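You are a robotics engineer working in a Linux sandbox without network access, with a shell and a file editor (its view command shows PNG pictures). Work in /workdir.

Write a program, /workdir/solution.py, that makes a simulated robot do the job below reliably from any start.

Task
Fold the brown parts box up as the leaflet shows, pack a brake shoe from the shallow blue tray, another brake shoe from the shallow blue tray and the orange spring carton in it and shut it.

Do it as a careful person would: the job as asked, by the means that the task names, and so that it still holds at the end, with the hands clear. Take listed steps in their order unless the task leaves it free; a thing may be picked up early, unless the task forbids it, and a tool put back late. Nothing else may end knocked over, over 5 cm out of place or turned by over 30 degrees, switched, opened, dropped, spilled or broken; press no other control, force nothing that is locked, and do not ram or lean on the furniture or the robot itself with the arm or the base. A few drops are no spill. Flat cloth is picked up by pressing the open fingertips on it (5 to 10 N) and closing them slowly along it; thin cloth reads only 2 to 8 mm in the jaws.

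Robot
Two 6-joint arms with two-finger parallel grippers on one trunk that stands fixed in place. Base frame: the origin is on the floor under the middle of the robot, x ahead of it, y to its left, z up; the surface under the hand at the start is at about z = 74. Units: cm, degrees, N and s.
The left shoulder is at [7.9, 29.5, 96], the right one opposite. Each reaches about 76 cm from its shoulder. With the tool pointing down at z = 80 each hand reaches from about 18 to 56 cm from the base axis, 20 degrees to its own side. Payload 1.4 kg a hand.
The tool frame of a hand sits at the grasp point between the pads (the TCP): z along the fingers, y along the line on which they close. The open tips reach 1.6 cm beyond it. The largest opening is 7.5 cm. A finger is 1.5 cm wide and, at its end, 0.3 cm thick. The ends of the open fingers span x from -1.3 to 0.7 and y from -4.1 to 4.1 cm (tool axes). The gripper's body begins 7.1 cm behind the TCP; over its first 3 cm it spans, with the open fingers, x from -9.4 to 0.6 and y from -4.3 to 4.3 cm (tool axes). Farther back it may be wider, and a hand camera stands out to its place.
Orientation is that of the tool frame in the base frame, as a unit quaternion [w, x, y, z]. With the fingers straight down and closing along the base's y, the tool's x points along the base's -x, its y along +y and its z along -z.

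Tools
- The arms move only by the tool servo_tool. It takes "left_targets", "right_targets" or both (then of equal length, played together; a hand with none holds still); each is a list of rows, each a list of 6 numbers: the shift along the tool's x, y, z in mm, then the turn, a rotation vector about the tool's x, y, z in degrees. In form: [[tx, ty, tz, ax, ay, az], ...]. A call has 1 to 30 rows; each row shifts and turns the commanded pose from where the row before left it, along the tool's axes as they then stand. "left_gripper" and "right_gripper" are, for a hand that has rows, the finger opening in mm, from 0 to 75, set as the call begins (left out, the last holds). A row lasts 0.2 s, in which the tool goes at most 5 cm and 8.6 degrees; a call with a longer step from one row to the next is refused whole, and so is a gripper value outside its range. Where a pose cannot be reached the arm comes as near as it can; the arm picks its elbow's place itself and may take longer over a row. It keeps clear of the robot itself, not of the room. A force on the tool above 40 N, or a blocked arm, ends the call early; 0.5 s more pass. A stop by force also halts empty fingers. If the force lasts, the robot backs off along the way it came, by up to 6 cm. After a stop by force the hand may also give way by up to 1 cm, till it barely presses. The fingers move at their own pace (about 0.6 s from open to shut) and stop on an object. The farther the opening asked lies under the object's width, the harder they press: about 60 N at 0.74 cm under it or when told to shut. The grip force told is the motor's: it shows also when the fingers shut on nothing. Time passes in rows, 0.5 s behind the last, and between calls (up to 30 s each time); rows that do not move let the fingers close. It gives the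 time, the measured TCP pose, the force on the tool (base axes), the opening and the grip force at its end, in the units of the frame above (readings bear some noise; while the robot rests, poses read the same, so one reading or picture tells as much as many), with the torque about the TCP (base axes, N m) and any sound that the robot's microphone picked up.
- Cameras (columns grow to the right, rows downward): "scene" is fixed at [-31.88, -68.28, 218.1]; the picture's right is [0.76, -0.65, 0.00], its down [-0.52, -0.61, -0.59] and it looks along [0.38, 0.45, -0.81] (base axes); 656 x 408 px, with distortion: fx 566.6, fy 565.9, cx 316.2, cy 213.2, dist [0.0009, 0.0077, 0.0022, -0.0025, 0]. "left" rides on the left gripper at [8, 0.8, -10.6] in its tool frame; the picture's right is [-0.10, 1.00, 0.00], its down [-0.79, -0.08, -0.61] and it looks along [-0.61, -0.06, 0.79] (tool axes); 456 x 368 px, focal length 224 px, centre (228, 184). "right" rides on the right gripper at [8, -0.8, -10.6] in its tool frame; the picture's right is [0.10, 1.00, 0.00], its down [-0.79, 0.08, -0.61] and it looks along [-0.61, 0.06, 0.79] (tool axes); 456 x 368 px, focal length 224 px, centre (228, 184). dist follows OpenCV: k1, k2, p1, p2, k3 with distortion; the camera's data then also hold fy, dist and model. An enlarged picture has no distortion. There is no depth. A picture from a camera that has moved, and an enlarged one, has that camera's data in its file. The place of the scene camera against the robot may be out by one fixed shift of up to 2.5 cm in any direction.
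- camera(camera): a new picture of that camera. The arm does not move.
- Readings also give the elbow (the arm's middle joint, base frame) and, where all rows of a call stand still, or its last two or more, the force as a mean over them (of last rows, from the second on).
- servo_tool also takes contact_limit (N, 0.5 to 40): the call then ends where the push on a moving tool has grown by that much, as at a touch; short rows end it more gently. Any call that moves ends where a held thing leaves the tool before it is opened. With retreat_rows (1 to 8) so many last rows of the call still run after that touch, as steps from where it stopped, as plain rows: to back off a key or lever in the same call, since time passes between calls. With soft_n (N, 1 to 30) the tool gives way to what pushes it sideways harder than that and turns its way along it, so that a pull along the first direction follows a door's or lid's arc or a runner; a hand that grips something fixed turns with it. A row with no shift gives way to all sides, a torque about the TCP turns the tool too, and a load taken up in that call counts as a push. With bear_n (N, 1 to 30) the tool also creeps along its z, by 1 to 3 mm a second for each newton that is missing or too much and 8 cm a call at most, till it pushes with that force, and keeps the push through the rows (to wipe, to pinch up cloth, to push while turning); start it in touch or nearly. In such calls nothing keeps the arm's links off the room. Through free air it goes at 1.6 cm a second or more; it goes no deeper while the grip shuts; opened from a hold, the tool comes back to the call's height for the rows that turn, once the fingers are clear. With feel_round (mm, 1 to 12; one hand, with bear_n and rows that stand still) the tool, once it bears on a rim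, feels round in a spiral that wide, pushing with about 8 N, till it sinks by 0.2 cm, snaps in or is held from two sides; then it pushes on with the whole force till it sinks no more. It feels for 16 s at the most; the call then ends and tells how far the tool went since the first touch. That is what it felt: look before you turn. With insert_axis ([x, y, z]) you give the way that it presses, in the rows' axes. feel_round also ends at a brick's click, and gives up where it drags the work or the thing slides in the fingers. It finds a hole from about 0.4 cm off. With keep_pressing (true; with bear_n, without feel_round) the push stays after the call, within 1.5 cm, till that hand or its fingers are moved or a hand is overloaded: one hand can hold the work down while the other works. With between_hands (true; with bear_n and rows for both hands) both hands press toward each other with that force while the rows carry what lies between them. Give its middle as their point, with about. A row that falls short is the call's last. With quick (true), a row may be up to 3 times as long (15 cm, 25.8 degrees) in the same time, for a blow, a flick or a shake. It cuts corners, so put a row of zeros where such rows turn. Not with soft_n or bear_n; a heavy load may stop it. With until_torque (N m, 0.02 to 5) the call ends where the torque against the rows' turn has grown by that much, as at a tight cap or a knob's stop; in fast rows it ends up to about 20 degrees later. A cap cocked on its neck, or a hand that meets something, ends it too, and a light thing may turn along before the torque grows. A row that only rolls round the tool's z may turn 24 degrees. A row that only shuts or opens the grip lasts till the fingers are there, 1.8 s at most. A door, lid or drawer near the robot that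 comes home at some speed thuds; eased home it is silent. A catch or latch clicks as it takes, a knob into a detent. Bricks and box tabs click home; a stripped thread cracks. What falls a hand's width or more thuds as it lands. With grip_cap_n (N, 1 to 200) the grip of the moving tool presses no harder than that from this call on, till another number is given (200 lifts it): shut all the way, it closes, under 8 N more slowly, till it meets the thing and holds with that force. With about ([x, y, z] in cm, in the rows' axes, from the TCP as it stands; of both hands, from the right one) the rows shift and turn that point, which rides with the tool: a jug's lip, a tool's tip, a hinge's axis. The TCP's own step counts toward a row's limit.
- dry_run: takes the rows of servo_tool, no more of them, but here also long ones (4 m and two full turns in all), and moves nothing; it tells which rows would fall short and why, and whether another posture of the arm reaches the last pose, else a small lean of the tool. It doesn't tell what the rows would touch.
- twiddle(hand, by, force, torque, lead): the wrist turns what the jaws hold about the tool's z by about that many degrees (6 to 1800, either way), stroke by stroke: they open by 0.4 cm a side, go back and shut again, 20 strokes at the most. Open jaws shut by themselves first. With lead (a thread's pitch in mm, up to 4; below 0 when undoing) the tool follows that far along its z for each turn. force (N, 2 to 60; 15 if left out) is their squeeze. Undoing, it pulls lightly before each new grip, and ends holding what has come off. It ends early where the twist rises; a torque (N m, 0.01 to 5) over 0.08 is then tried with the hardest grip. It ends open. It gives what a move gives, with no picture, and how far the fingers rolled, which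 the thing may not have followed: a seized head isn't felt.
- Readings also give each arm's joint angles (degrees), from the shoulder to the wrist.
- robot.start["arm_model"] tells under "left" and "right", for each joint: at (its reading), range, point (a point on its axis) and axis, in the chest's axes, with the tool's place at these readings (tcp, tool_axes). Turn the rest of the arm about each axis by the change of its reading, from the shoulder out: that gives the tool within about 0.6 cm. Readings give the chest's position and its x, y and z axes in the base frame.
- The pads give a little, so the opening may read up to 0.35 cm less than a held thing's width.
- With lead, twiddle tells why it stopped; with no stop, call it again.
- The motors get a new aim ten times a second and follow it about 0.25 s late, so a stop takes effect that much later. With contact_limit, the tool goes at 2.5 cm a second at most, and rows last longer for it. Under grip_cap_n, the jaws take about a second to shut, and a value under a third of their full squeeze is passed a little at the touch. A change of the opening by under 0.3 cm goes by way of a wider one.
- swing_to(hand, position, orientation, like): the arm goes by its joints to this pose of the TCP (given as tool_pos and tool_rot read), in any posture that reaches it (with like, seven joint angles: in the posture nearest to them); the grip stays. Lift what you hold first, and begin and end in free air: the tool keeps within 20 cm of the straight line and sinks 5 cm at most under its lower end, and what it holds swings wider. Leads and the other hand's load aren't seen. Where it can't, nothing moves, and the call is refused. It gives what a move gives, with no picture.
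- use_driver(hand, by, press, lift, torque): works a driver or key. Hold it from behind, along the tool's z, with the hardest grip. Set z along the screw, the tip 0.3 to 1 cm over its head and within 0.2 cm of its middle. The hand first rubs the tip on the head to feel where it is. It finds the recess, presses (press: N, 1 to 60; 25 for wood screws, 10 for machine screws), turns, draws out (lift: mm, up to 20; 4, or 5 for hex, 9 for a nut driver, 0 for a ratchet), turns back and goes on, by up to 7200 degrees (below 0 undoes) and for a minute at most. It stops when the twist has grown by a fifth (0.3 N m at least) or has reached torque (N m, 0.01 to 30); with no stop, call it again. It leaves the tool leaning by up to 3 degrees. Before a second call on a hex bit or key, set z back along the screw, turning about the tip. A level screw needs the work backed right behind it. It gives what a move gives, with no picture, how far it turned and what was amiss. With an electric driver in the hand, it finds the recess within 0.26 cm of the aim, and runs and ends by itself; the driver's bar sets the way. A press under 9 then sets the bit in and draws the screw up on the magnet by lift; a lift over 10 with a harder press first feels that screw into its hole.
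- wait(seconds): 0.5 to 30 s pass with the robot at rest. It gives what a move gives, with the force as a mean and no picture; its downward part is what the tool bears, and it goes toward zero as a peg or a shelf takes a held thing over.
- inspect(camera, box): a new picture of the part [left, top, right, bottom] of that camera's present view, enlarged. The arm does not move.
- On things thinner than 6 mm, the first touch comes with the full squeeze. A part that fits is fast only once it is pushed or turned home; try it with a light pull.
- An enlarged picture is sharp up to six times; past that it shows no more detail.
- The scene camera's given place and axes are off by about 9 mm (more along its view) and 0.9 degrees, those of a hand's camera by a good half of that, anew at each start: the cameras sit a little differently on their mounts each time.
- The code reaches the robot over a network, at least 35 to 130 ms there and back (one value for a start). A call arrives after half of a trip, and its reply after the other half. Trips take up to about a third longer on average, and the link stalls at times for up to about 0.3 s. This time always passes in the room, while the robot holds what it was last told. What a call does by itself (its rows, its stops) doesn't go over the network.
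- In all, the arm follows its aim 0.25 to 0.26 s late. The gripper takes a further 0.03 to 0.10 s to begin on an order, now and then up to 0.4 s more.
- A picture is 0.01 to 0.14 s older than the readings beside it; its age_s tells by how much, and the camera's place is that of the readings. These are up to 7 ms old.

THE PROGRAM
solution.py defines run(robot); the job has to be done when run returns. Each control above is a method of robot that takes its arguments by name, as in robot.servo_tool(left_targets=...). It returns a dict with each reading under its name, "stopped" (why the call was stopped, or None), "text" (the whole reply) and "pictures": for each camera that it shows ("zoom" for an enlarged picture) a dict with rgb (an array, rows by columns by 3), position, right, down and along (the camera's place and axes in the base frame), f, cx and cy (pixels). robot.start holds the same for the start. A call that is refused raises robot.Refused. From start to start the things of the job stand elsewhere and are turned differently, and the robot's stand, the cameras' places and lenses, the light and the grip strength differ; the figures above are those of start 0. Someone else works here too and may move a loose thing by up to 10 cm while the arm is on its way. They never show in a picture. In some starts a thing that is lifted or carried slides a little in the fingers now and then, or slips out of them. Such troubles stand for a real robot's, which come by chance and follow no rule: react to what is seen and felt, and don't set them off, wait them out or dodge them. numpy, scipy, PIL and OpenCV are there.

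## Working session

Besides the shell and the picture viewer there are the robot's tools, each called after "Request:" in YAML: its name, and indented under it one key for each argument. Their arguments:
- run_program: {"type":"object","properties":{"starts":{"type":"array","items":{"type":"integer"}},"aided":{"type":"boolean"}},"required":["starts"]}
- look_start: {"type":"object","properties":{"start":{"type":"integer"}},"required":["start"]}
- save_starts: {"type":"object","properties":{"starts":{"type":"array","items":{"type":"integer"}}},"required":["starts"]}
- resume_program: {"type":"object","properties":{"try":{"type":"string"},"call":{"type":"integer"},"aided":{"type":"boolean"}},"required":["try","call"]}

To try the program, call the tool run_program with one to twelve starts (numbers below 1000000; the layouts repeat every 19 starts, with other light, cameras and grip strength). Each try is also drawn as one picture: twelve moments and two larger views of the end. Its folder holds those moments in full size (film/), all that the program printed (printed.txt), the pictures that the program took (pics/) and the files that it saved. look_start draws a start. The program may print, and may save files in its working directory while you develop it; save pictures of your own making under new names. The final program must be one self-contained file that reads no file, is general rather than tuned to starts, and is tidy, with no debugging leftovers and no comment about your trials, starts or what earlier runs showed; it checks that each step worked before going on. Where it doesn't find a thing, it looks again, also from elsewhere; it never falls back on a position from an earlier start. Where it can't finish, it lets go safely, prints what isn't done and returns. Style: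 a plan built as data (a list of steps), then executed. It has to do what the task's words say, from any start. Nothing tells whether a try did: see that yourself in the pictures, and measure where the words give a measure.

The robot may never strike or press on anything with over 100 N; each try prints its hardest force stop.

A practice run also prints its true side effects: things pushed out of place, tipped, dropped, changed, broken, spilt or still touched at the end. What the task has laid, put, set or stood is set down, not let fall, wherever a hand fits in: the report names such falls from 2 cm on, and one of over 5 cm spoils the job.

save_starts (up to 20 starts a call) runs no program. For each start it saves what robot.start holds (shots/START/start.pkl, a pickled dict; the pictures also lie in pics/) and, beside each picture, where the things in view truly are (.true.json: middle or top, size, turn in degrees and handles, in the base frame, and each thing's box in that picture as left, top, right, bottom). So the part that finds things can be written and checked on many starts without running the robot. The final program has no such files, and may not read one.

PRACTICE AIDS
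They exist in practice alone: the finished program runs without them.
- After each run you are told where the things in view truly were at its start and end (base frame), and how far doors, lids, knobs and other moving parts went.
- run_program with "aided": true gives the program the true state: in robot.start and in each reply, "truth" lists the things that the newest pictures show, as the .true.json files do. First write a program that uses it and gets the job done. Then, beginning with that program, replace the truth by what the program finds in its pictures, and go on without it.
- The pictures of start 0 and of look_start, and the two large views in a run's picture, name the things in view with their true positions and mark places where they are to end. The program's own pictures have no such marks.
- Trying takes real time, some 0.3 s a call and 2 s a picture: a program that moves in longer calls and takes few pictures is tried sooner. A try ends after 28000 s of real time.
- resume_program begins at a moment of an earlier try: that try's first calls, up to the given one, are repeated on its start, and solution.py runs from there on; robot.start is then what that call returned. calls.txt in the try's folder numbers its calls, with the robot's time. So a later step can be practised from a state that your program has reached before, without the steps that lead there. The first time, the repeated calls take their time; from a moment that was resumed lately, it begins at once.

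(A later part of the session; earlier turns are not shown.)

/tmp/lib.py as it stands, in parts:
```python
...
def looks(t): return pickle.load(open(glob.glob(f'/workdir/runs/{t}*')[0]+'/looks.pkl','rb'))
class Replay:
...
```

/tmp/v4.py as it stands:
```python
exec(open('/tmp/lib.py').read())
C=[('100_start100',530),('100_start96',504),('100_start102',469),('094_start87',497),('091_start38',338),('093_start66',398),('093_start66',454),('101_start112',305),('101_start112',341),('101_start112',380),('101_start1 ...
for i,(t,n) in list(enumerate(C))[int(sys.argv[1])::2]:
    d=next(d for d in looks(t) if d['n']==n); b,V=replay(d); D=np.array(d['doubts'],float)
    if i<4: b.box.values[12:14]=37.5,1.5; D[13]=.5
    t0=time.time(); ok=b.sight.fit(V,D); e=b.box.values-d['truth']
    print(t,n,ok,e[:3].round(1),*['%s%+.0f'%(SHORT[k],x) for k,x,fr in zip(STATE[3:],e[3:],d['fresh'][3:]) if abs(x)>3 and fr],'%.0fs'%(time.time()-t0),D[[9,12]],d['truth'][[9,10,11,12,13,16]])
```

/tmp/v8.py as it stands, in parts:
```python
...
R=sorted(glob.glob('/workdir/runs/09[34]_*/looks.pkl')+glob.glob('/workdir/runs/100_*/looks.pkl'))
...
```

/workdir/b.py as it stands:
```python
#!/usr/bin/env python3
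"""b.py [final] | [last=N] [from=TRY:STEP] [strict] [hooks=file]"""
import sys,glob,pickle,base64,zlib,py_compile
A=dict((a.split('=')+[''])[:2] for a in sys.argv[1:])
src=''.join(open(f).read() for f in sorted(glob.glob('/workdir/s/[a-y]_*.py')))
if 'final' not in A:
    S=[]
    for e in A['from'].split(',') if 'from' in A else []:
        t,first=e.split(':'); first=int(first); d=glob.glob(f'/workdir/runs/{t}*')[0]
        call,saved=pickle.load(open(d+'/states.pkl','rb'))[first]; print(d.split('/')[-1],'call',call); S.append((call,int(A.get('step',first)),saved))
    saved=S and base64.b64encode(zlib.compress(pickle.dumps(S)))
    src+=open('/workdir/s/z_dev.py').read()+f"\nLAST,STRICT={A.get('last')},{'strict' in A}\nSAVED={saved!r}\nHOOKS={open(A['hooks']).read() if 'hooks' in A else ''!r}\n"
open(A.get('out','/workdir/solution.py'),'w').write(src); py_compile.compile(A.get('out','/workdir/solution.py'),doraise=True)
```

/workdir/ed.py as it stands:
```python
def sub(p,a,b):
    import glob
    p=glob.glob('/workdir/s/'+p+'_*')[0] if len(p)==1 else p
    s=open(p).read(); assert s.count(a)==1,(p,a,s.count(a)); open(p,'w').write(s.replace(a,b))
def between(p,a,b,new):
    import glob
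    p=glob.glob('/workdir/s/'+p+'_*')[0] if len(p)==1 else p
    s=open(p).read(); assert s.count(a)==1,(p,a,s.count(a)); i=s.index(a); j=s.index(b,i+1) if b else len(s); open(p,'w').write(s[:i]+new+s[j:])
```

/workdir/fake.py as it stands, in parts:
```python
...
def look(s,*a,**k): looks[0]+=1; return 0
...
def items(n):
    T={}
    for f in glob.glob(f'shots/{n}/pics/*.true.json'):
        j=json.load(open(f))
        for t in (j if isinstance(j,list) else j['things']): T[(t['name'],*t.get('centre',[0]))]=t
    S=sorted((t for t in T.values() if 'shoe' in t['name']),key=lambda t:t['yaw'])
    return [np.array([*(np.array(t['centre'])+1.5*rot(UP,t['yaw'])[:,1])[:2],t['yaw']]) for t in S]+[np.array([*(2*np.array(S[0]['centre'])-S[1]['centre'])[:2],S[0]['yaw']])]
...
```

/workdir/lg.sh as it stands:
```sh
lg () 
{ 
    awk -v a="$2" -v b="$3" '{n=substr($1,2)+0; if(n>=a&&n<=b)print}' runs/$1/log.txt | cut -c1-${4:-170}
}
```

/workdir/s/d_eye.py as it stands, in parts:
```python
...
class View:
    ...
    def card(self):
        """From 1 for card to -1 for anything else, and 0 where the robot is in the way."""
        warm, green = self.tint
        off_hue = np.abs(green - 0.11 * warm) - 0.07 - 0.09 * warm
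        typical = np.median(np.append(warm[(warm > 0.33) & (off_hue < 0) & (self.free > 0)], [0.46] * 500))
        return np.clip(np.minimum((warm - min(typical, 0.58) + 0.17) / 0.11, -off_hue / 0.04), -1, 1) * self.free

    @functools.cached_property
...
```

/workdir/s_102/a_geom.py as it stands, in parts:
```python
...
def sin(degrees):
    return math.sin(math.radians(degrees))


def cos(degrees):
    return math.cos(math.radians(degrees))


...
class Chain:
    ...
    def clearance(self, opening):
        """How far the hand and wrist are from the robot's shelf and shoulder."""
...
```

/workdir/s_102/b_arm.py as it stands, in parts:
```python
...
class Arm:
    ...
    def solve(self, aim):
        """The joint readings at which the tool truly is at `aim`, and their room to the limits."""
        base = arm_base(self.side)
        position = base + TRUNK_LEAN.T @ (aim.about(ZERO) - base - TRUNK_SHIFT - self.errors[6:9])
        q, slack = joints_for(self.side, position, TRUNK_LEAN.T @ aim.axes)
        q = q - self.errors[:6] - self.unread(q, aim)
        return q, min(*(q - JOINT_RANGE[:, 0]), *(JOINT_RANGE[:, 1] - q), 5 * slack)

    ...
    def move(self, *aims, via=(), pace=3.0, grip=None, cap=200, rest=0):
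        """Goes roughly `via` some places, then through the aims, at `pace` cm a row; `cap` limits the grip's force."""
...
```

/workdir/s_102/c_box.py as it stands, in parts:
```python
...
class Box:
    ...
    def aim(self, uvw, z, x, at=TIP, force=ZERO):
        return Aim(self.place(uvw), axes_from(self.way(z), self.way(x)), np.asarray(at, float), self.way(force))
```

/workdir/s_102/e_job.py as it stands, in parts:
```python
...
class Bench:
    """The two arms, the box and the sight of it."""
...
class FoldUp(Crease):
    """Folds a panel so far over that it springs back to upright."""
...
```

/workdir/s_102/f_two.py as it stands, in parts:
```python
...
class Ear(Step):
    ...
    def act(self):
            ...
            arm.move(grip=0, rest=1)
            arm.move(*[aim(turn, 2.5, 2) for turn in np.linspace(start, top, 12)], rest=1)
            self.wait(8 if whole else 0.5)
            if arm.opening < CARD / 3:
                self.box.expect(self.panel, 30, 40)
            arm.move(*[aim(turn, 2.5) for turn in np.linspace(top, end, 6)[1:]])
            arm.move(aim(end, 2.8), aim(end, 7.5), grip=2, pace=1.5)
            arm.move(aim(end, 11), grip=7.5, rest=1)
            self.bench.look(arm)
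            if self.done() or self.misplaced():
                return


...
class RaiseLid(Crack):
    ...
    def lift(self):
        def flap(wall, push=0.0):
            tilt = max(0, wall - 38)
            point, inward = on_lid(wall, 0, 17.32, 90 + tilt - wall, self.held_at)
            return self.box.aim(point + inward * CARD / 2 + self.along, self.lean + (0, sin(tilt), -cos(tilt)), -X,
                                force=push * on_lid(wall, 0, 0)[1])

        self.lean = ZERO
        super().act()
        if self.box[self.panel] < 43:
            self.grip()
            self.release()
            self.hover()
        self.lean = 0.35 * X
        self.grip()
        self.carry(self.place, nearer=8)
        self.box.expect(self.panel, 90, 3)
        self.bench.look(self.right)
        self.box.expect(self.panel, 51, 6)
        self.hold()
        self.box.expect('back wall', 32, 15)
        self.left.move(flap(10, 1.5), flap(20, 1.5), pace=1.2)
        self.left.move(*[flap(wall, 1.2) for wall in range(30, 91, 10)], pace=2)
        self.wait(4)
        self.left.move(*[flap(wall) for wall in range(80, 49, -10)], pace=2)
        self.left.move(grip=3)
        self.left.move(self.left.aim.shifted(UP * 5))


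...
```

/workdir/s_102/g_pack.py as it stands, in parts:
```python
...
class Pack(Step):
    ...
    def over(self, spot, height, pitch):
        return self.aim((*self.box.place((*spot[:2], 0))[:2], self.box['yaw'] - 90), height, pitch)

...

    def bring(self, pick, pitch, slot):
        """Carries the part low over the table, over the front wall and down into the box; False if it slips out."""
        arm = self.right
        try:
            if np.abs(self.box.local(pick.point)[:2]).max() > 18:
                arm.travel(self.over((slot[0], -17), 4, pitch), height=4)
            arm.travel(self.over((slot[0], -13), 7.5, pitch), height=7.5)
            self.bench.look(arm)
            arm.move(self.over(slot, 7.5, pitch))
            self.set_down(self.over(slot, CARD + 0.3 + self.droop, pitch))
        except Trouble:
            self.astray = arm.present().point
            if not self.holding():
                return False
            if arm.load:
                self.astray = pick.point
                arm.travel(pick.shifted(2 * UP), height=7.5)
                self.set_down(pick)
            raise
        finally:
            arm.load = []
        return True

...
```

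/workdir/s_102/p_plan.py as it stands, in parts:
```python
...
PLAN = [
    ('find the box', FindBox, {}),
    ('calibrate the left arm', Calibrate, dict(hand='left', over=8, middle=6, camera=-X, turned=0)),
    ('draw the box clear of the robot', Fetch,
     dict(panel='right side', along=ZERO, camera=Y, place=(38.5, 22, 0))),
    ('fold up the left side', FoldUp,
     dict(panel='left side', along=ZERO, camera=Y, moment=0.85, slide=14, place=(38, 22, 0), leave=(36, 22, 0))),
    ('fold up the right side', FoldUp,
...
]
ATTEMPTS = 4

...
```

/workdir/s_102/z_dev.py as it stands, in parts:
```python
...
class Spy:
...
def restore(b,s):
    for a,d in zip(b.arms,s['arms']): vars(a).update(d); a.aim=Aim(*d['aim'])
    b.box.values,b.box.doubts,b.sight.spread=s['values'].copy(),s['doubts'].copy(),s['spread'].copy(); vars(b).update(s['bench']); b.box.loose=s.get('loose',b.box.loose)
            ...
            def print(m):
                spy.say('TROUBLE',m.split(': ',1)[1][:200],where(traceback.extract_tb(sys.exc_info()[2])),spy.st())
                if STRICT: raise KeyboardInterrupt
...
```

```bash
cd /workdir; cat st.py; grep -h STOP runs/100_*/log.txt runs/094_*/log.txt runs/093_*/log.txt | cut -c1-200; cat runs/102_start1{13,14,23}/printed.txt
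```

```text
#!/usr/bin/env python3
"""st.py RUNS: every stroke: step, angle before -> peak -> after"""
import sys,glob,pickle,re,numpy as np
K='x y yaw RS LS rfe lfe rbe lbe FW WT IW BW LID rw lw flap'.split(); P={2:'RS',3:'LS',4:'RS',6:'IW',12:'lw',13:'rw',14:'flap'}
for run in sys.argv[1].split(','):
  for d in sorted(glob.glob(f'/workdir/runs/{run}*')):
    S=[(int(m[2]),int(m[1])) for l in open(d+'/log.txt') if (m:=re.match(r'\[(\d+)\] STEP (\d+)',l))]
    T=pickle.load(open(d+'/trace.pkl','rb')); out={}; cur=None
    for e in T:
        if e['truth'] is None: continue
        st=max(s for s,n in S if n<e['n']); w=e['where']
        if st not in P: continue
        k='s' if 'stroke' in w else 'g' if re.search('grip:|carry|roll|release',w) else None; a=e['truth'][K.index(P[st])]
        if k and (cur is None or cur[0]!=k): cur=[k,a,a,a]; out.setdefault(st,[]).append(cur)
        if cur: cur[2]=max(cur[2],a); cur[3]=a
        if not k: cur=None
    print(d.split('/')[-1],*['%s:'%P[s]+','.join('%s%.0f'%(c[0]*(c[0]=='g'),c[3]) for c in v[:12]) for s,v in out.items()])
[375]    STOP stopped in row 1 (left hand): the force on the tool passed its limit at 40 N (the readings are from  act:1124>stroke:1019>move:272
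[131]    STOP stopped in row 4 (left hand): the force on the tool passed its limit at 40 N (the readings are from  act:1124>stroke:1022>move:272
[261]    STOP stopped in row 2 (left hand): the force on the tool passed its limit at 40 N (the readings are from  act:1185>move:272
[422]    STOP stopped in row 2 (left hand): the force on the tool passed its limit at 40 N (the readings are from  act:1124>stroke:1026>move:272
[155]    STOP stopped in row 6 (left hand): the force on the tool passed its limit at 40 N (the readings are from  act:1124>stroke:1025>move:272
[52]    STOP stopped in row 1 (left hand): the force on the tool passed its limit at 40 N (the readings are from  act:1124>stroke:1019>move:271
[401]    STOP stopped in row 2 (left hand): the force on the tool passed its limit at 40 N (the readings are from  act:1124>stroke:1026>move:271
[119]    STOP stopped in row 1 (left hand): the force on the tool passed its limit at 40 N (the readings are from  act:1117>grip:1031>move:271
[373]    STOP stopped in row 2 (left hand): the force on the tool passed its limit at 40 N (the readings are from  act:1115>stroke:1018>move:271
[406]    STOP stopped in row 20 (left hand): the arm was blocked; the commanded pose is now the measured one act:1120>roll:1061>move:271
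[413]    STOP stopped in row 20 (left hand): the arm was blocked; the commanded pose is now the measured one act:1120>roll:1061>move:271
[143]    STOP stopped in row 6 (left hand): the force on the tool passed its limit at 40 N (the readings are from  act:1115>stroke:1008>move:271
fold up the left side: the left arm was halted: stopped in row 1 (left hand): the force on the tool passed its limit at 40 N (the readings are from after the stop); the commanded pose is now the measured one
fold up the left wing: the left arm was halted: stopped in row 1 (left hand): the force on the tool passed its limit at 40 N (the readings are from after the stop); the commanded pose is now the measured one
The box is folded, packed and shut.
fold up the left side: the left arm was halted: stopped in row 1 (left hand): the force on the tool passed its limit at 40 N (the readings are from after the stop); the commanded pose is now the measured one
The box is folded, packed and shut.
fold up the right side: the left arm was halted: stopped in row 6 (left hand): the force on the tool passed its limit at 40 N (the readings are from after the stop); the commanded pose is now the measured one
fold up the right side: the left arm was halted: stopped in row 6 (left hand): the force on the tool passed its limit at 40 N (the readings are from after the stop); the commanded pose is now the measured one
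fold up the right side: the left arm was halted: stopped in row 5 (left hand): the force on the tool passed its limit at 40 N (the readings are from after the stop); the commanded pose is now the measured one
The box is folded, packed and shut.
```

```bash
cd /workdir; python3 - <<'E'
from ed import *
sub('d',"""        typical = np.median(np.append(warm[(warm > 0.33) & (off_hue < 0) & (self.free > 0)], [0.46] * 500))
        return np.clip(np.minimum((warm - min(typical, 0.58) + 0.17) / 0.11, -off_hue / 0.04), -1, 1) * self.free""",
"""        typical = np.median(np.append(warm[(warm > 0.33) & (off_hue < 0) & (self.free > 0)], [0.46] * 500))
        least = min(typical, 0.58 if self.arm.balance is None else 0.48) - 0.17
        return np.clip(np.minimum((warm - least) / 0.11, -off_hue / 0.04), -1, 1) * self.free""")
E
sed -i "s/C=\[('100_start100',530)/C=[('100_start101',569),('100_start104',576),('100_start107',540),('100_start98',520),('100_start100',530)/; s/if i<4/if i<8/" /tmp/v4.py; (python3 /tmp/v4.py 0 > /tmp/o0 & python3 /tmp/v4.py 1 > /tmp/o1; wait); cat /tmp/o0 /tmp/o1; grep STOP runs/{100,094,093,091,087}_*/log.txt | sed 's/the force on the tool passed its limit at//; s/(the readings are from//' | cut -c1-200; ls runs/100_start100 runs/102_start123
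```

```text
100_start101 569 True [-0.3 -0.8 -1.5] IW+3 flap+5 4s [0. 6.] [89.4 85.8 93.4 36.8  1.3 51.3]
100_start107 540 True [ 0.2 -0.5 -0.8] WT-3 IW+4 flap+5 4s [0. 6.] [89.4 87.1 92.1 37.2  1.3 51.5]
100_start100 530 True [ 0.1 -0.4 -1. ] WT-4 IW+5 flap+5 4s [0. 6.] [89.4 88.1 91.1 36.7  0.4 51.6]
100_start102 469 True [ 0.2 -0.5 -0.7] IW+4 flap+4 5s [0. 6.] [89.4 86.9 92.2 37.8  1.8 51.4]
091_start38 338 True [-1.  -0.4 -0.7] rfe-23 lfe-20 IW+15 2s [1.5 0.3] [26.4 33.3 26.   0.  -0.   0. ]
093_start66 454 True [-1.   0.   0.1] LS-4 rbe-5 lbe-4 IW-18 2s [15.   0.3] [52.5  1.  73.2  0.  -0.   0. ]
101_start112 341 True [-0.6  0.1  0.3] rfe-9 lfe-17 4s [37.5  0.3] [50.1  1.5 41.3  0.  -0.   0. ]
101_start112 451 True [-0.5  0.3  0.5] LS-6 rfe-6 IW+14 1s [15.   0.3] [51.2  9.2 77.6 -0.   0.   0. ]
094_start87 649 True [ 0.5  0.2 -0.1] LID+9 lw+4 flap+32 4s [0. 6.] [89.5 85.4 93.8 48.4 48.9 53.6]
097_start94 622 True [ 0.8 -0.3 -0.4] rbe-6 lbe-9 rw-33 flap+88 4s [0. 6.] [89.4 85.9 92.3 49.7 54.3 -1.8]
097_start94 697 True [ 0.9 -0.4 -0.5] rbe-7 lbe-7 rw-20 flap+89 4s [0. 6.] [89.5 84.8 92.3 49.8 54.3 -3.5]
100_start104 576 True [-1.1 -0.1 -0.8] flap+4 4s [0. 6.] [89.5 82.7 96.4 36.9  0.9 51.7]
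100_start98 520 True [-0.7 -0.1 -0.4] flap+5 4s [0. 6.] [89.5 83.5 95.7 36.7  1.1 51.7]
100_start96 504 True [ 0.5 -0.2 -0.7] IW+4 flap+4 4s [0. 6.] [89.4 86.9 92.3 37.2  0.8 51.5]
094_start87 497 True [ 0.7  0.  -0.3] WT-4 IW+5 flap+5 5s [0. 6.] [89.4 87.5 91.7 37.   1.  51. ]
093_start66 398 True [-1.3  0.2 -0.3] rfe+9 lfe+19 7s [15.   0.3] [ 1.6  0.1 26.8 -0.2  0.1  0. ]
101_start112 305 True [-0.6  0.1  0.2] rfe-3 6s [37.5  0.3] [49.6  1.4 38.6  0.  -0.   0. ]
101_start112 380 True [-0.6  0.1  0.1] rfe-7 lfe-13 5s [37.5  0.3] [49.3  1.5 44.3  0.  -0.   0. ]
094_start87 621 True [ 0.6  0.1 -0.4] flap+33 4s [0. 6.] [89.4 86.5 92.7 49.1 50.2 52.6]
097_start94 593 True [ 0.8 -0.3 -0.7] lbe-7 flap+79 4s [0. 6.] [89.4 86.9 92.3 49.4 52.9  7.4]
097_start94 664 True [ 0.8 -0.3 -0.2] rbe-7 lbe-6 rw-35 flap+88 4s [0. 6.] [89.5 85.  92.3 49.8 54.3 -2.5]
runs/100_start104/log.txt:[375]    STOP stopped in row 1 (left hand):  40 N   act:1124>stroke:1019>move:272
runs/100_start105/log.txt:[131]    STOP stopped in row 4 (left hand):  40 N   act:1124>stroke:1022>move:272
runs/100_start112/log.txt:[261]    STOP stopped in row 2 (left hand):  40 N   act:1185>move:272
runs/100_start98/log.txt:[422]    STOP stopped in row 2 (left hand):  40 N   act:1124>stroke:1026>move:272
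runs/100_start99/log.txt:[155]    STOP stopped in row 6 (left hand):  40 N   act:1124>stroke:1025>move:272
runs/094_start94/log.txt:[52]    STOP stopped in row 1 (left hand):  40 N   act:1124>stroke:1019>move:271
runs/094_start94/log.txt:[401]    STOP stopped in row 2 (left hand):  40 N   act:1124>stroke:1026>move:271
runs/093_start57/log.txt:[119]    STOP stopped in row 1 (left hand):  40 N   act:1117>grip:1031>move:271
runs/093_start57/log.txt:[373]    STOP stopped in row 2 (left hand):  40 N   act:1115>stroke:1018>move:271
runs/093_start57/log.txt:[406]    STOP stopped in row 20 (left hand): the arm was blocked; the commanded pose is now the measured one act:1120>roll:1061>move:271
runs/093_start61/log.txt:[413]    STOP stopped in row 20 (left hand): the arm was blocked; the commanded pose is now the measured one act:1120>roll:1061>move:271
runs/093_start66/log.txt:[143]    STOP stopped in row 6 (left hand):  40 N   act:1115>stroke:1008>move:271
runs/091_start38/log.txt:[325]    STOP stopped in row 1 (left hand):  40 N   act:1198>pinch:1232>move:269
runs/087_start19/log.txt:[236]    STOP stopped in row 1 (left hand):  40 N   logged:1694>act:1086>move:253
runs/087_start23/log.txt:[94]    STOP stopped in row 1 (left hand):  40 N   logged:1694>act:1031>grip:948>move:253
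runs/087_start23/log.txt:[109]    STOP stopped in row 1 (left hand):  40 N   logged:1694>act:1031>grip:948>move:253
runs/087_start23/log.txt:[400]    STOP stopped in row 20 (left hand): the arm was blocked; the commanded pose is now the measured one logged:1694>act:1034>roll:976>move:253
runs/100_start100:
calls.txt
film
film.png
log.txt
looks.pkl
pics
printed.txt
solution.py
states.pkl
trace.pkl

runs/102_start123:
calls.txt
film
film.png
pics
printed.txt
solution.py
```

```bash
cd /workdir; sed -n '1015,1028p;1185p' runs/100_start100/solution.py; ls runs/102_start123/pics | grep left.png | tr '\n' ' ' | cut -c1-700; sed -n 138,204p runs/102_start123/calls.txt | grep -n camera; cat pv.py
```

```text
        arm.move(aim(span / 2, 0.7, start), pace=1)
        arm.move(aim(span / 2, 0.12, start, down=3), pace=0.12, rest=1)
        arm.move(grip=span - 0.1)
        arm.move(aim(0.1, 0.25, start, -arm.opening / 2, push, inward), pace=1)
        arm.move(grip=arm.opening - 0.7, cap=squeeze, rest=1)
        inner = -arm.opening / 2
        self.box.expect(self.panel, angle + 15, 12)
        arm.move(*[aim(0.1, 0.25, tilt, inner, min(push + 2, 7.5 / sin(tilt)), inward * max(0, 1 - tilt / 30))
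                   for tilt in np.linspace(2, top, 5)], pace=0.9)
        self.wait(self.dwell)
        arm.move(aim(0.1, 0.25, top - 24, inner, 13), pace=1.4)
        arm.move(aim(0.1, 0.45, top - 24, inner), grip=arm.opening + 0.35)
        arm.move(aim(span / 2 - 1.5, self.depth + 1, top - 34), grip=span + 1)

            arm.move(grip=0, rest=1)
000_left.png 004_left.png 006_left.png 011_left.png 014_left.png 016_left.png 019_left.png 021_left.png 024_left.png 026_left.png 029_left.png 031_left.png 034_left.png 036_left.png 041_left.png 059_left.png 077_left.png 094_left.png 104_left.png 108_left.png 111_left.png 128_left.png 144_left.png 159_left.png 173_left.png 176_left.png 191_left.png 195_left.png 210_left.png 213_left.png 228_left.png 231_left.png 247_left.png 261_left.png 286_left.png 301_left.png 304_left.png 318_left.png 328_left.png 339_left.png 349_left.png 352_left.png 380_left.png 405_left.png 419_left.png 424_left.png 432_left.png 436_left.png 451_left.png 465_left.png 479_left.png 491_left.png 494_left.png 512_left.pn
5:142 260.2 s camera
6:143 260.3 s camera
8:145 264.0 s camera
9:146 264.1 s camera
22:159 282.6 s camera
23:160 282.8 s camera
25:162 287.7 s camera
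26:163 287.8 s camera
39:176 306.0 s camera
40:177 306.1 s camera
42:179 311.1 s camera
43:180 311.2 s camera
56:193 329.4 s camera
57:194 329.5 s camera
59:196 334.7 s camera
60:197 334.8 s camera
#!/usr/bin/env python3
"""pv.py TRY cols name...: sheet of pics"""
import sys,glob,cv2,numpy as np
d=glob.glob(f'/workdir/runs/{sys.argv[1]}*')[0]; c=int(sys.argv[2]); w=1200//c
I=[cv2.putText(cv2.resize(cv2.imread(sorted(glob.glob(f'{d}/pics/{n}*.png'))[0]),(w,w*368//456),interpolation=cv2.INTER_AREA),n,(5,20),0,.6,(0,255,255),2) for n in sys.argv[3:]]
while len(I)%c: I.append(I[0]*0)
cv2.imwrite('/tmp/m.png',np.vstack([np.hstack(I[i:i+c]) for i in range(0,len(I),c)]))
```

```bash
cd /workdir; ./pv.py 102_start123 3 111 128 144 176 195 210; sed -n 112,215p runs/102_start123/calls.txt | awk '{printf "%s:%s:%s ",$1,$2,substr($4,1,3)}'; . ./lg.sh; lg 093_start66 105 190
```

```text
112:200.7:wai 113:202.5:ser 114:204.3:ser 115:205.7:ser 116:207.8:ser 117:207.8:cam 118:207.9:cam 119:209.4:ser 120:211.2:ser 121:215.6:ser 122:217.1:ser 123:218.7:ser 124:221.7:ser 125:222.8:wai 126:225.4:ser 127:226.8:ser 128:229.0:ser 129:230.6:ser 130:230.7:cam 131:230.8:cam 132:232.5:ser 133:234.3:ser 134:235.9:ser 135:237.3:ser 136:242.2:ser 137:250.8:wai 138:255.1:ser 139:256.5:ser 140:258.5:ser 141:260.1:ser 142:260.2:cam 143:260.3:cam 144:263.9:ser 145:264.0:cam 146:264.1:cam 147:265.7:ser 148:267.1:ser 149:269.1:ser 150:270.2:ser 151:271.4:ser 152:272.3:swi 153:273.5:ser 154:274.3:swi 155:275.5:ser 156:276.3:swi 157:277.9:ser 158:282.6:ser 159:282.6:cam 160:282.8:cam 161:287.6:ser 162:287.7:cam 163:287.8:cam 164:289.5:ser 165:290.9:ser 166:292.6:ser 167:293.6:ser 168:294.8:ser 169:295.6:swi 170:296.8:ser 171:297.6:swi 172:298.9:ser 173:299.6:swi 174:301.3:ser 175:305.9:ser 176:306.0:cam 177:306.1:cam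 178:311.0:ser 179:311.1:cam 180:311.2:cam 181:312.9:ser 182:314.3:ser 183:315.9:ser 184:317.1:ser 185:318.3:ser 186:319.1:swi 187:320.3:ser 188:321.1:swi 189:322.3:ser 190:323.1:swi 191:324.7:ser 192:329.3:ser 193:329.4:cam 194:329.5:cam 195:334.6:ser 196:334.7:cam 197:334.8:cam 198:336.6:ser 199:338.1:ser 200:339.9:ser 201:341.5:ser 202:342.7:ser 203:344.3:ser 204:347.7:ser 205:351.3:wai 206:353.1:ser 207:354.9:ser 208:356.3:ser 209:358.1:ser 210:358.2:cam 211:358.3:cam 212:359.8:ser 213:361.6:ser 214:365.8:ser 215:367.2:ser [112]   look [36.4 22.1  0. ] e[-1.1 -0.1 -0.3] LS=43 q1.00,0.98,276
[116]    held 0.99
[125]   look [36.7 21.9  0.2] e[-1.1  0.   0. ] LS=63 lbe=-14(-14) q1.00,0.93,269
[128]    held 1.71
[137]   look [35.6 22.   0. ] e[-1.2 -0.   0.2] RS=35(+2) LS=89 lfe=-16 q1.00,0.84,281
[137] STEP 4 fold up the right side t=241/241
[140]   look [35.8 22.1 -0.1] e[-1.   0.1  0.1] q1.00,0.96,332
[143]    STOP stopped in row 6 (left hand): the force on the tool passed its limit at 40 N (the readings are from  act:1115>stroke:1008>move:271
[146] TROUBLE the left arm was halted: stopped in row 6 (left hand): the force on the tool passed its limit at 40 N (the readings are from after the stop); the commanded 
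[154]   look [35.8 22.1 -0.1] e[-1.   0.1  0.1] q1.00,0.93,377
[157]   look [35.8 22.  -0.3] e[-1.  -0.  -0.1] q1.00,0.96,327
[170]   look [35.5 22.1 -0.8] e[-1.  0. -0.] RS=50 q1.00,0.95,322
[173]    held 1.27
[182]   look [37.7 22.9  0.4] e[-1.   0.  -0.1] RS=89 rfe=-24 rbe=-21(+4) q1.00,0.92,379
[182] STEP 5 calibrate the right arm t=317/319
[187]   look [37.7 22.8  0.4] e[-1.  -0.1 -0.1] rbe=-21(+4) lbe=-14(+3) q1.00,0.91,236
[189]   look [37.7 22.9  0.4] e[-1.  -0.  -0.1] rbe=-26 q1.00,0.89,272
```

View /tmp/m.png

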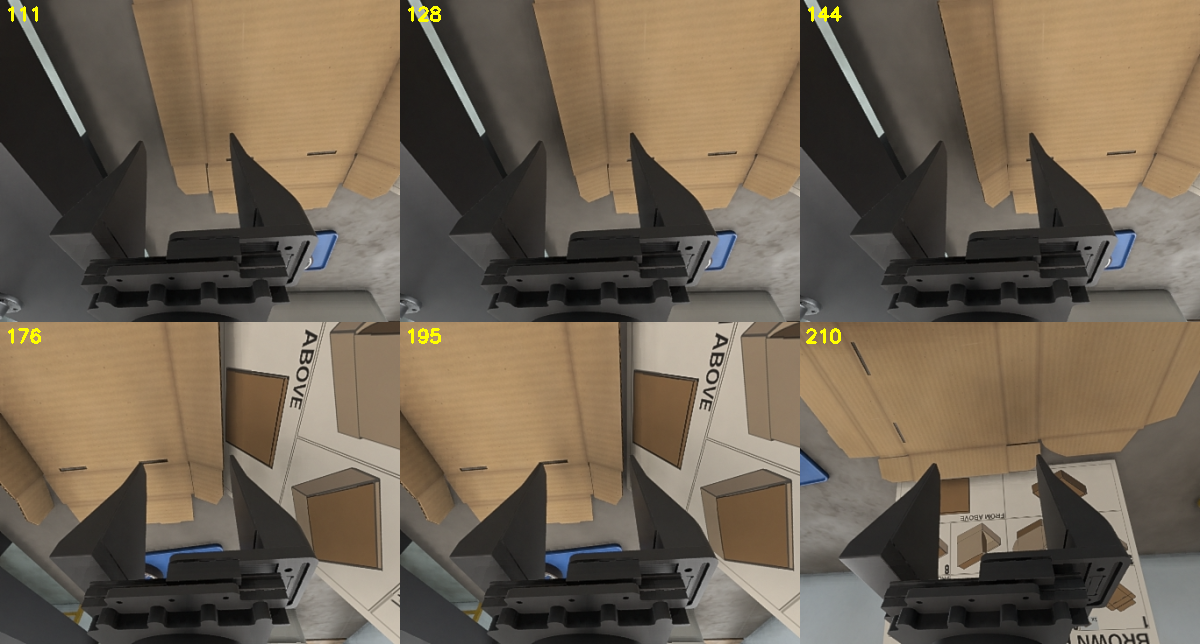

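```bash
cd /workdir; cat > /tmp/v11.py <<'E'
exec(open('/tmp/lib.py').read())
for t in ('100_start104','100_start96','100_start100','093_start66','100_start107','100_start105'):
    S=pickle.load(open(f'/workdir/runs/{t}/states.pkl','rb')); b=Bench(Replay()); restore(b,pickle.loads(S[4][1]))
    s=FoldUp(b,**PLAN[3][2]); r=[]
    for x in (33,34,34.5,35,36):
        b.box.values[:3]=x,22,0
        r.append((round(b.left.clearance(s.aim(0,1.9),grip=.3),1),round(b.left.clearance(s.aim(0,2.2),s.aim(0,8),grip=3),1),round(b.left.clearance(s.aim(1,9),grip=6.5),1),round(b.left.solve(s.aim(1,9))[1]),round(b.left.solve(s.aim(0,1.9))[1])))
    print(t,round(b.found_x,1),*[tuple(map(float,x)) for x in r])
E
python3 /tmp/v11.py; python3 - <<'E'
import json,glob,numpy as np
for s in range(19):
    T={t['name']:t for t in json.load(open(glob.glob(f'/workdir/shots/{s}/pics/*scene.true.json')[0]))} if glob.glob(f'/workdir/shots/{s}/pics/*scene.true.json') else {}
    l=next((t for n,t in T.items() if 'leaf' in n),None); b=T.get('brown parts box')
    if l: 
        a=np.radians(l['yaw']); R=np.array([[np.cos(a),-np.sin(a)],[np.sin(a),np.cos(a)]]); C=np.array([[1,1],[1,-1],[-1,-1],[-1,1]])*np.array(l['size'][:2])/2@R.T+l['centre'][:2]
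        print(s,b['centre'][:2],b['yaw'],C[np.argsort(C[:,0])[:2]].round(1).tolist())
E
```

```text
100_start104 31.9 (3.0, 2.0, 1.4, 33.0, 27.0) (4.0, 3.0, 2.2, 34.0, 28.0) (4.5, 3.6, 2.7, 35.0, 29.0) (5.0, 4.1, 3.1, 36.0, 30.0) (6.1, 5.1, 4.1, 38.0, 32.0)
100_start96 30.5 (2.0, 1.0, 0.9, 33.0, 28.0) (3.0, 2.0, 1.6, 35.0, 30.0) (3.5, 2.5, 2.0, 36.0, 31.0) (4.0, 3.0, 2.5, 37.0, 32.0) (5.0, 4.1, 3.4, 39.0, 34.0)
100_start100 27.4 (2.7, 1.7, 1.1, 34.0, 28.0) (3.7, 2.7, 1.9, 35.0, 30.0) (4.2, 3.2, 2.3, 36.0, 31.0) (4.7, 3.7, 2.7, 37.0, 32.0) (5.7, 4.7, 3.6, 39.0, 34.0)
093_start66 31.8 (2.8, 1.8, 1.2, 32.0, 26.0) (3.8, 2.9, 2.1, 34.0, 28.0) (4.4, 3.4, 2.5, 35.0, 29.0) (4.9, 3.9, 3.0, 35.0, 30.0) (5.9, 4.9, 3.9, 37.0, 32.0)
100_start107 33.4 (2.4, 1.4, 1.4, 33.0, 28.0) (3.4, 2.4, 2.1, 35.0, 29.0) (3.9, 2.9, 2.6, 36.0, 30.0) (4.4, 3.4, 3.0, 37.0, 31.0) (5.4, 4.4, 3.9, 38.0, 33.0)
100_start105 28.2 (3.3, 2.3, 1.7, 33.0, 27.0) (4.3, 3.3, 2.6, 34.0, 29.0) (4.8, 3.8, 3.0, 35.0, 30.0) (5.3, 4.3, 3.5, 36.0, 31.0) (6.3, 5.4, 4.4, 38.0, 33.0)Traceback (most recent call last):
  File "<stdin>", line 3, in <module>
TypeError: string indices must be integers, not 'str'
```

```bash
cd /workdir; python3 - <<'E'
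import json,glob,numpy as np
for s in range(19):
    f=glob.glob(f'/workdir/shots/{s}/pics/*scene.true.json')
    if not f: continue
    J=json.load(open(f[0])); J=next(v for v in J.values() if isinstance(v,list) and v and isinstance(v[0],dict))
    T={t['name']:t for t in J}
    l=next((t for n,t in T.items() if 'leaf' in n),None); b=T.get('brown parts box')
    if s==0: print(list(T),l)
    if l: 
        a=np.radians(l['yaw']); R=np.array([[np.cos(a),-np.sin(a)],[np.sin(a),np.cos(a)]]); C=np.array([[1,1],[1,-1],[-1,-1],[-1,1]])*np.array(l['size'][:2])/2@R.T+l['centre'][:2]
        print(s,b['centre'][:2],b['yaw'],C[np.argsort(C[:,0])[:2]].round(1).tolist())
E
```

```text
['brown parts box', 'brake shoe', 'brown parts box inside', 'orange spring carton', 'shallow blue tray', 'brown parts box left side', 'brown parts box back wall', 'brown parts box left back ear', 'brown parts box front wall', 'brown parts box left front ear', 'brown parts box inner wall', 'brown parts box right side', 'brown parts box wall top', 'brown parts box right back ear', 'brown parts box right front ear'] None
```

```bash
cd /workdir; cat > /tmp/v12.py <<'E'
import pickle,glob,numpy as np
for f in sorted(glob.glob('/workdir/runs/100_*/looks.pkl')+glob.glob('/workdir/runs/09[134]_*/looks.pkl')):
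    L=pickle.load(open(f,'rb')); s=int(f.split('start')[1].split('/')[0]); H=[]
    for d in L:
        for r in d['replies']:
            for l in r.get('truth') or []:
                if 'leaf' in l['name'] and (not H or np.hypot(*(np.array(l['centre'][:2])-H[-1][1]['centre'][:2]))>.25): H.append((d['n'],l,d['truth']))
    if H:
        l=H[0][1]; a=np.radians(l['yaw']); R=np.array([[np.cos(a),-np.sin(a)],[np.sin(a),np.cos(a)]]); C=np.array([[1,1],[1,-1],[-1,-1],[-1,1]])*np.array(l['size'][:2])/2@R.T+l['centre'][:2]
        print(s%19,s,C[np.argsort(C[:,0])[:2]].round(1).tolist(),[(n,l['centre'][:2],l['yaw']) for n,l,t in H] if len(H)>1 else '')
E
python3 /tmp/v12.py | sort -n
```

```text
0 38 [[51.1, 29.9], [59.8, -11.1]] 
0 57 [[51.1, 29.9], [59.8, -11.1]] 
0 76 [[51.1, 29.9], [59.8, -11.1]] 
1 96 [[56.7, -11.2], [61.1, 30.6]] 
2 78 [[54.8, -3.2], [61.4, 38.3]] 
3 98 [[55.9, 38.0], [62.5, -3.5]] 
4 42 [[54.2, -13.1], [55.7, 28.9]] 
4 61 [[54.2, -13.1], [55.7, 28.9]] 
4 99 [[54.2, -13.1], [55.7, 28.9]] 
5 100 [[55.8, 1.1], [59.4, 43.0]] 
6 101 [[56.6, 26.8], [61.7, -14.9]] 
6 82 [[56.6, 26.8], [61.7, -14.9]] 
7 102 [[51.3, 43.6], [54.9, 1.7]] 
8 84 [[54.7, 36.9], [62.7, -4.4]] 
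9 104 [[49.8, 50.6], [50.5, 8.6]] [(15, [59.8, 29.8], -89.0), (70, [60.6, 29.6], -91.0), (150, [61.2, 29.6], -92.0), (164, [61.5, 29.7], -91.0), (261, [61.8, 29.7], -91.0)]
9 47 [[49.8, 50.6], [50.5, 8.6]] [(5, [59.8, 29.8], -89.0), (66, [60.5, 29.6], -91.0), (136, [61.1, 29.6], -92.0), (148, [61.6, 29.8], -91.0)]
9 66 [[49.8, 50.6], [50.5, 8.6]] [(15, [59.8, 29.8], -89.0), (80, [60.5, 29.6], -90.0), (140, [61.0, 29.6], -91.0), (170, [61.3, 29.8], -91.0)]
10 105 [[50.2, 21.8], [64.6, -17.6]] [(90, [66.5, 5.4], -70.0), (205, [66.8, 5.4], -71.0)]
10 86 [[50.2, 21.8], [64.6, -17.6]] 
12 107 [[54.7, 39.7], [62.7, -1.6]] 
13 108 [[53.9, 5.1], [58.3, 46.9]] 
15 53 [[51.9, 36.4], [59.9, -4.9]] 
15 72 [[51.9, 36.4], [59.9, -4.9]] 
15 91 [[51.9, 36.4], [59.9, -4.9]] 
16 92 [[62.9, 43.4], [63.6, 1.4]] 
17 112 [[54.6, 37.8], [60.5, -3.8]] 
18 56 [[60.5, 50.3], [65.6, 8.6]] 
18 75 [[60.5, 50.3], [65.6, 8.6]] 
18 94 [[60.5, 50.3], [65.6, 8.6]] 
```

```bash
cd /workdir; python3 - <<'E'
from ed import *
sub('p',"place=(38, 22, 0), leave=(36, 22, 0)","place=(38, 22, 0), leave=(34, 22, 0)")
sub('p',"ATTEMPTS = 4","ATTEMPTS = 6")
sub('g',"""            self.bench.look(arm)
            arm.move(self.over(slot, 7.5, pitch))""","""            self.look_at_box()
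            arm.move(self.over(slot, 7.5, pitch))""")
sub('g',"""        self.bench.look(self.right)
        pose = part""","""        self.look_at_box()
        pose = part""")
sub('g',"""    def bring(self, pick""","""    def look_at_box(self):
        \"\"\"Looks with the right hand's camera, and with both if that one shows too little.\"\"\"
        try:
            self.bench.look(self.right)
        except Trouble:
            self.bench.look()

    def bring(self, pick""")
E
./b.py && python3 fake.py "[0,9]" | tail -5
```

```text
0 467 10 91 91 8 92 92 
9 467 11 91 91 8 92 92 
```

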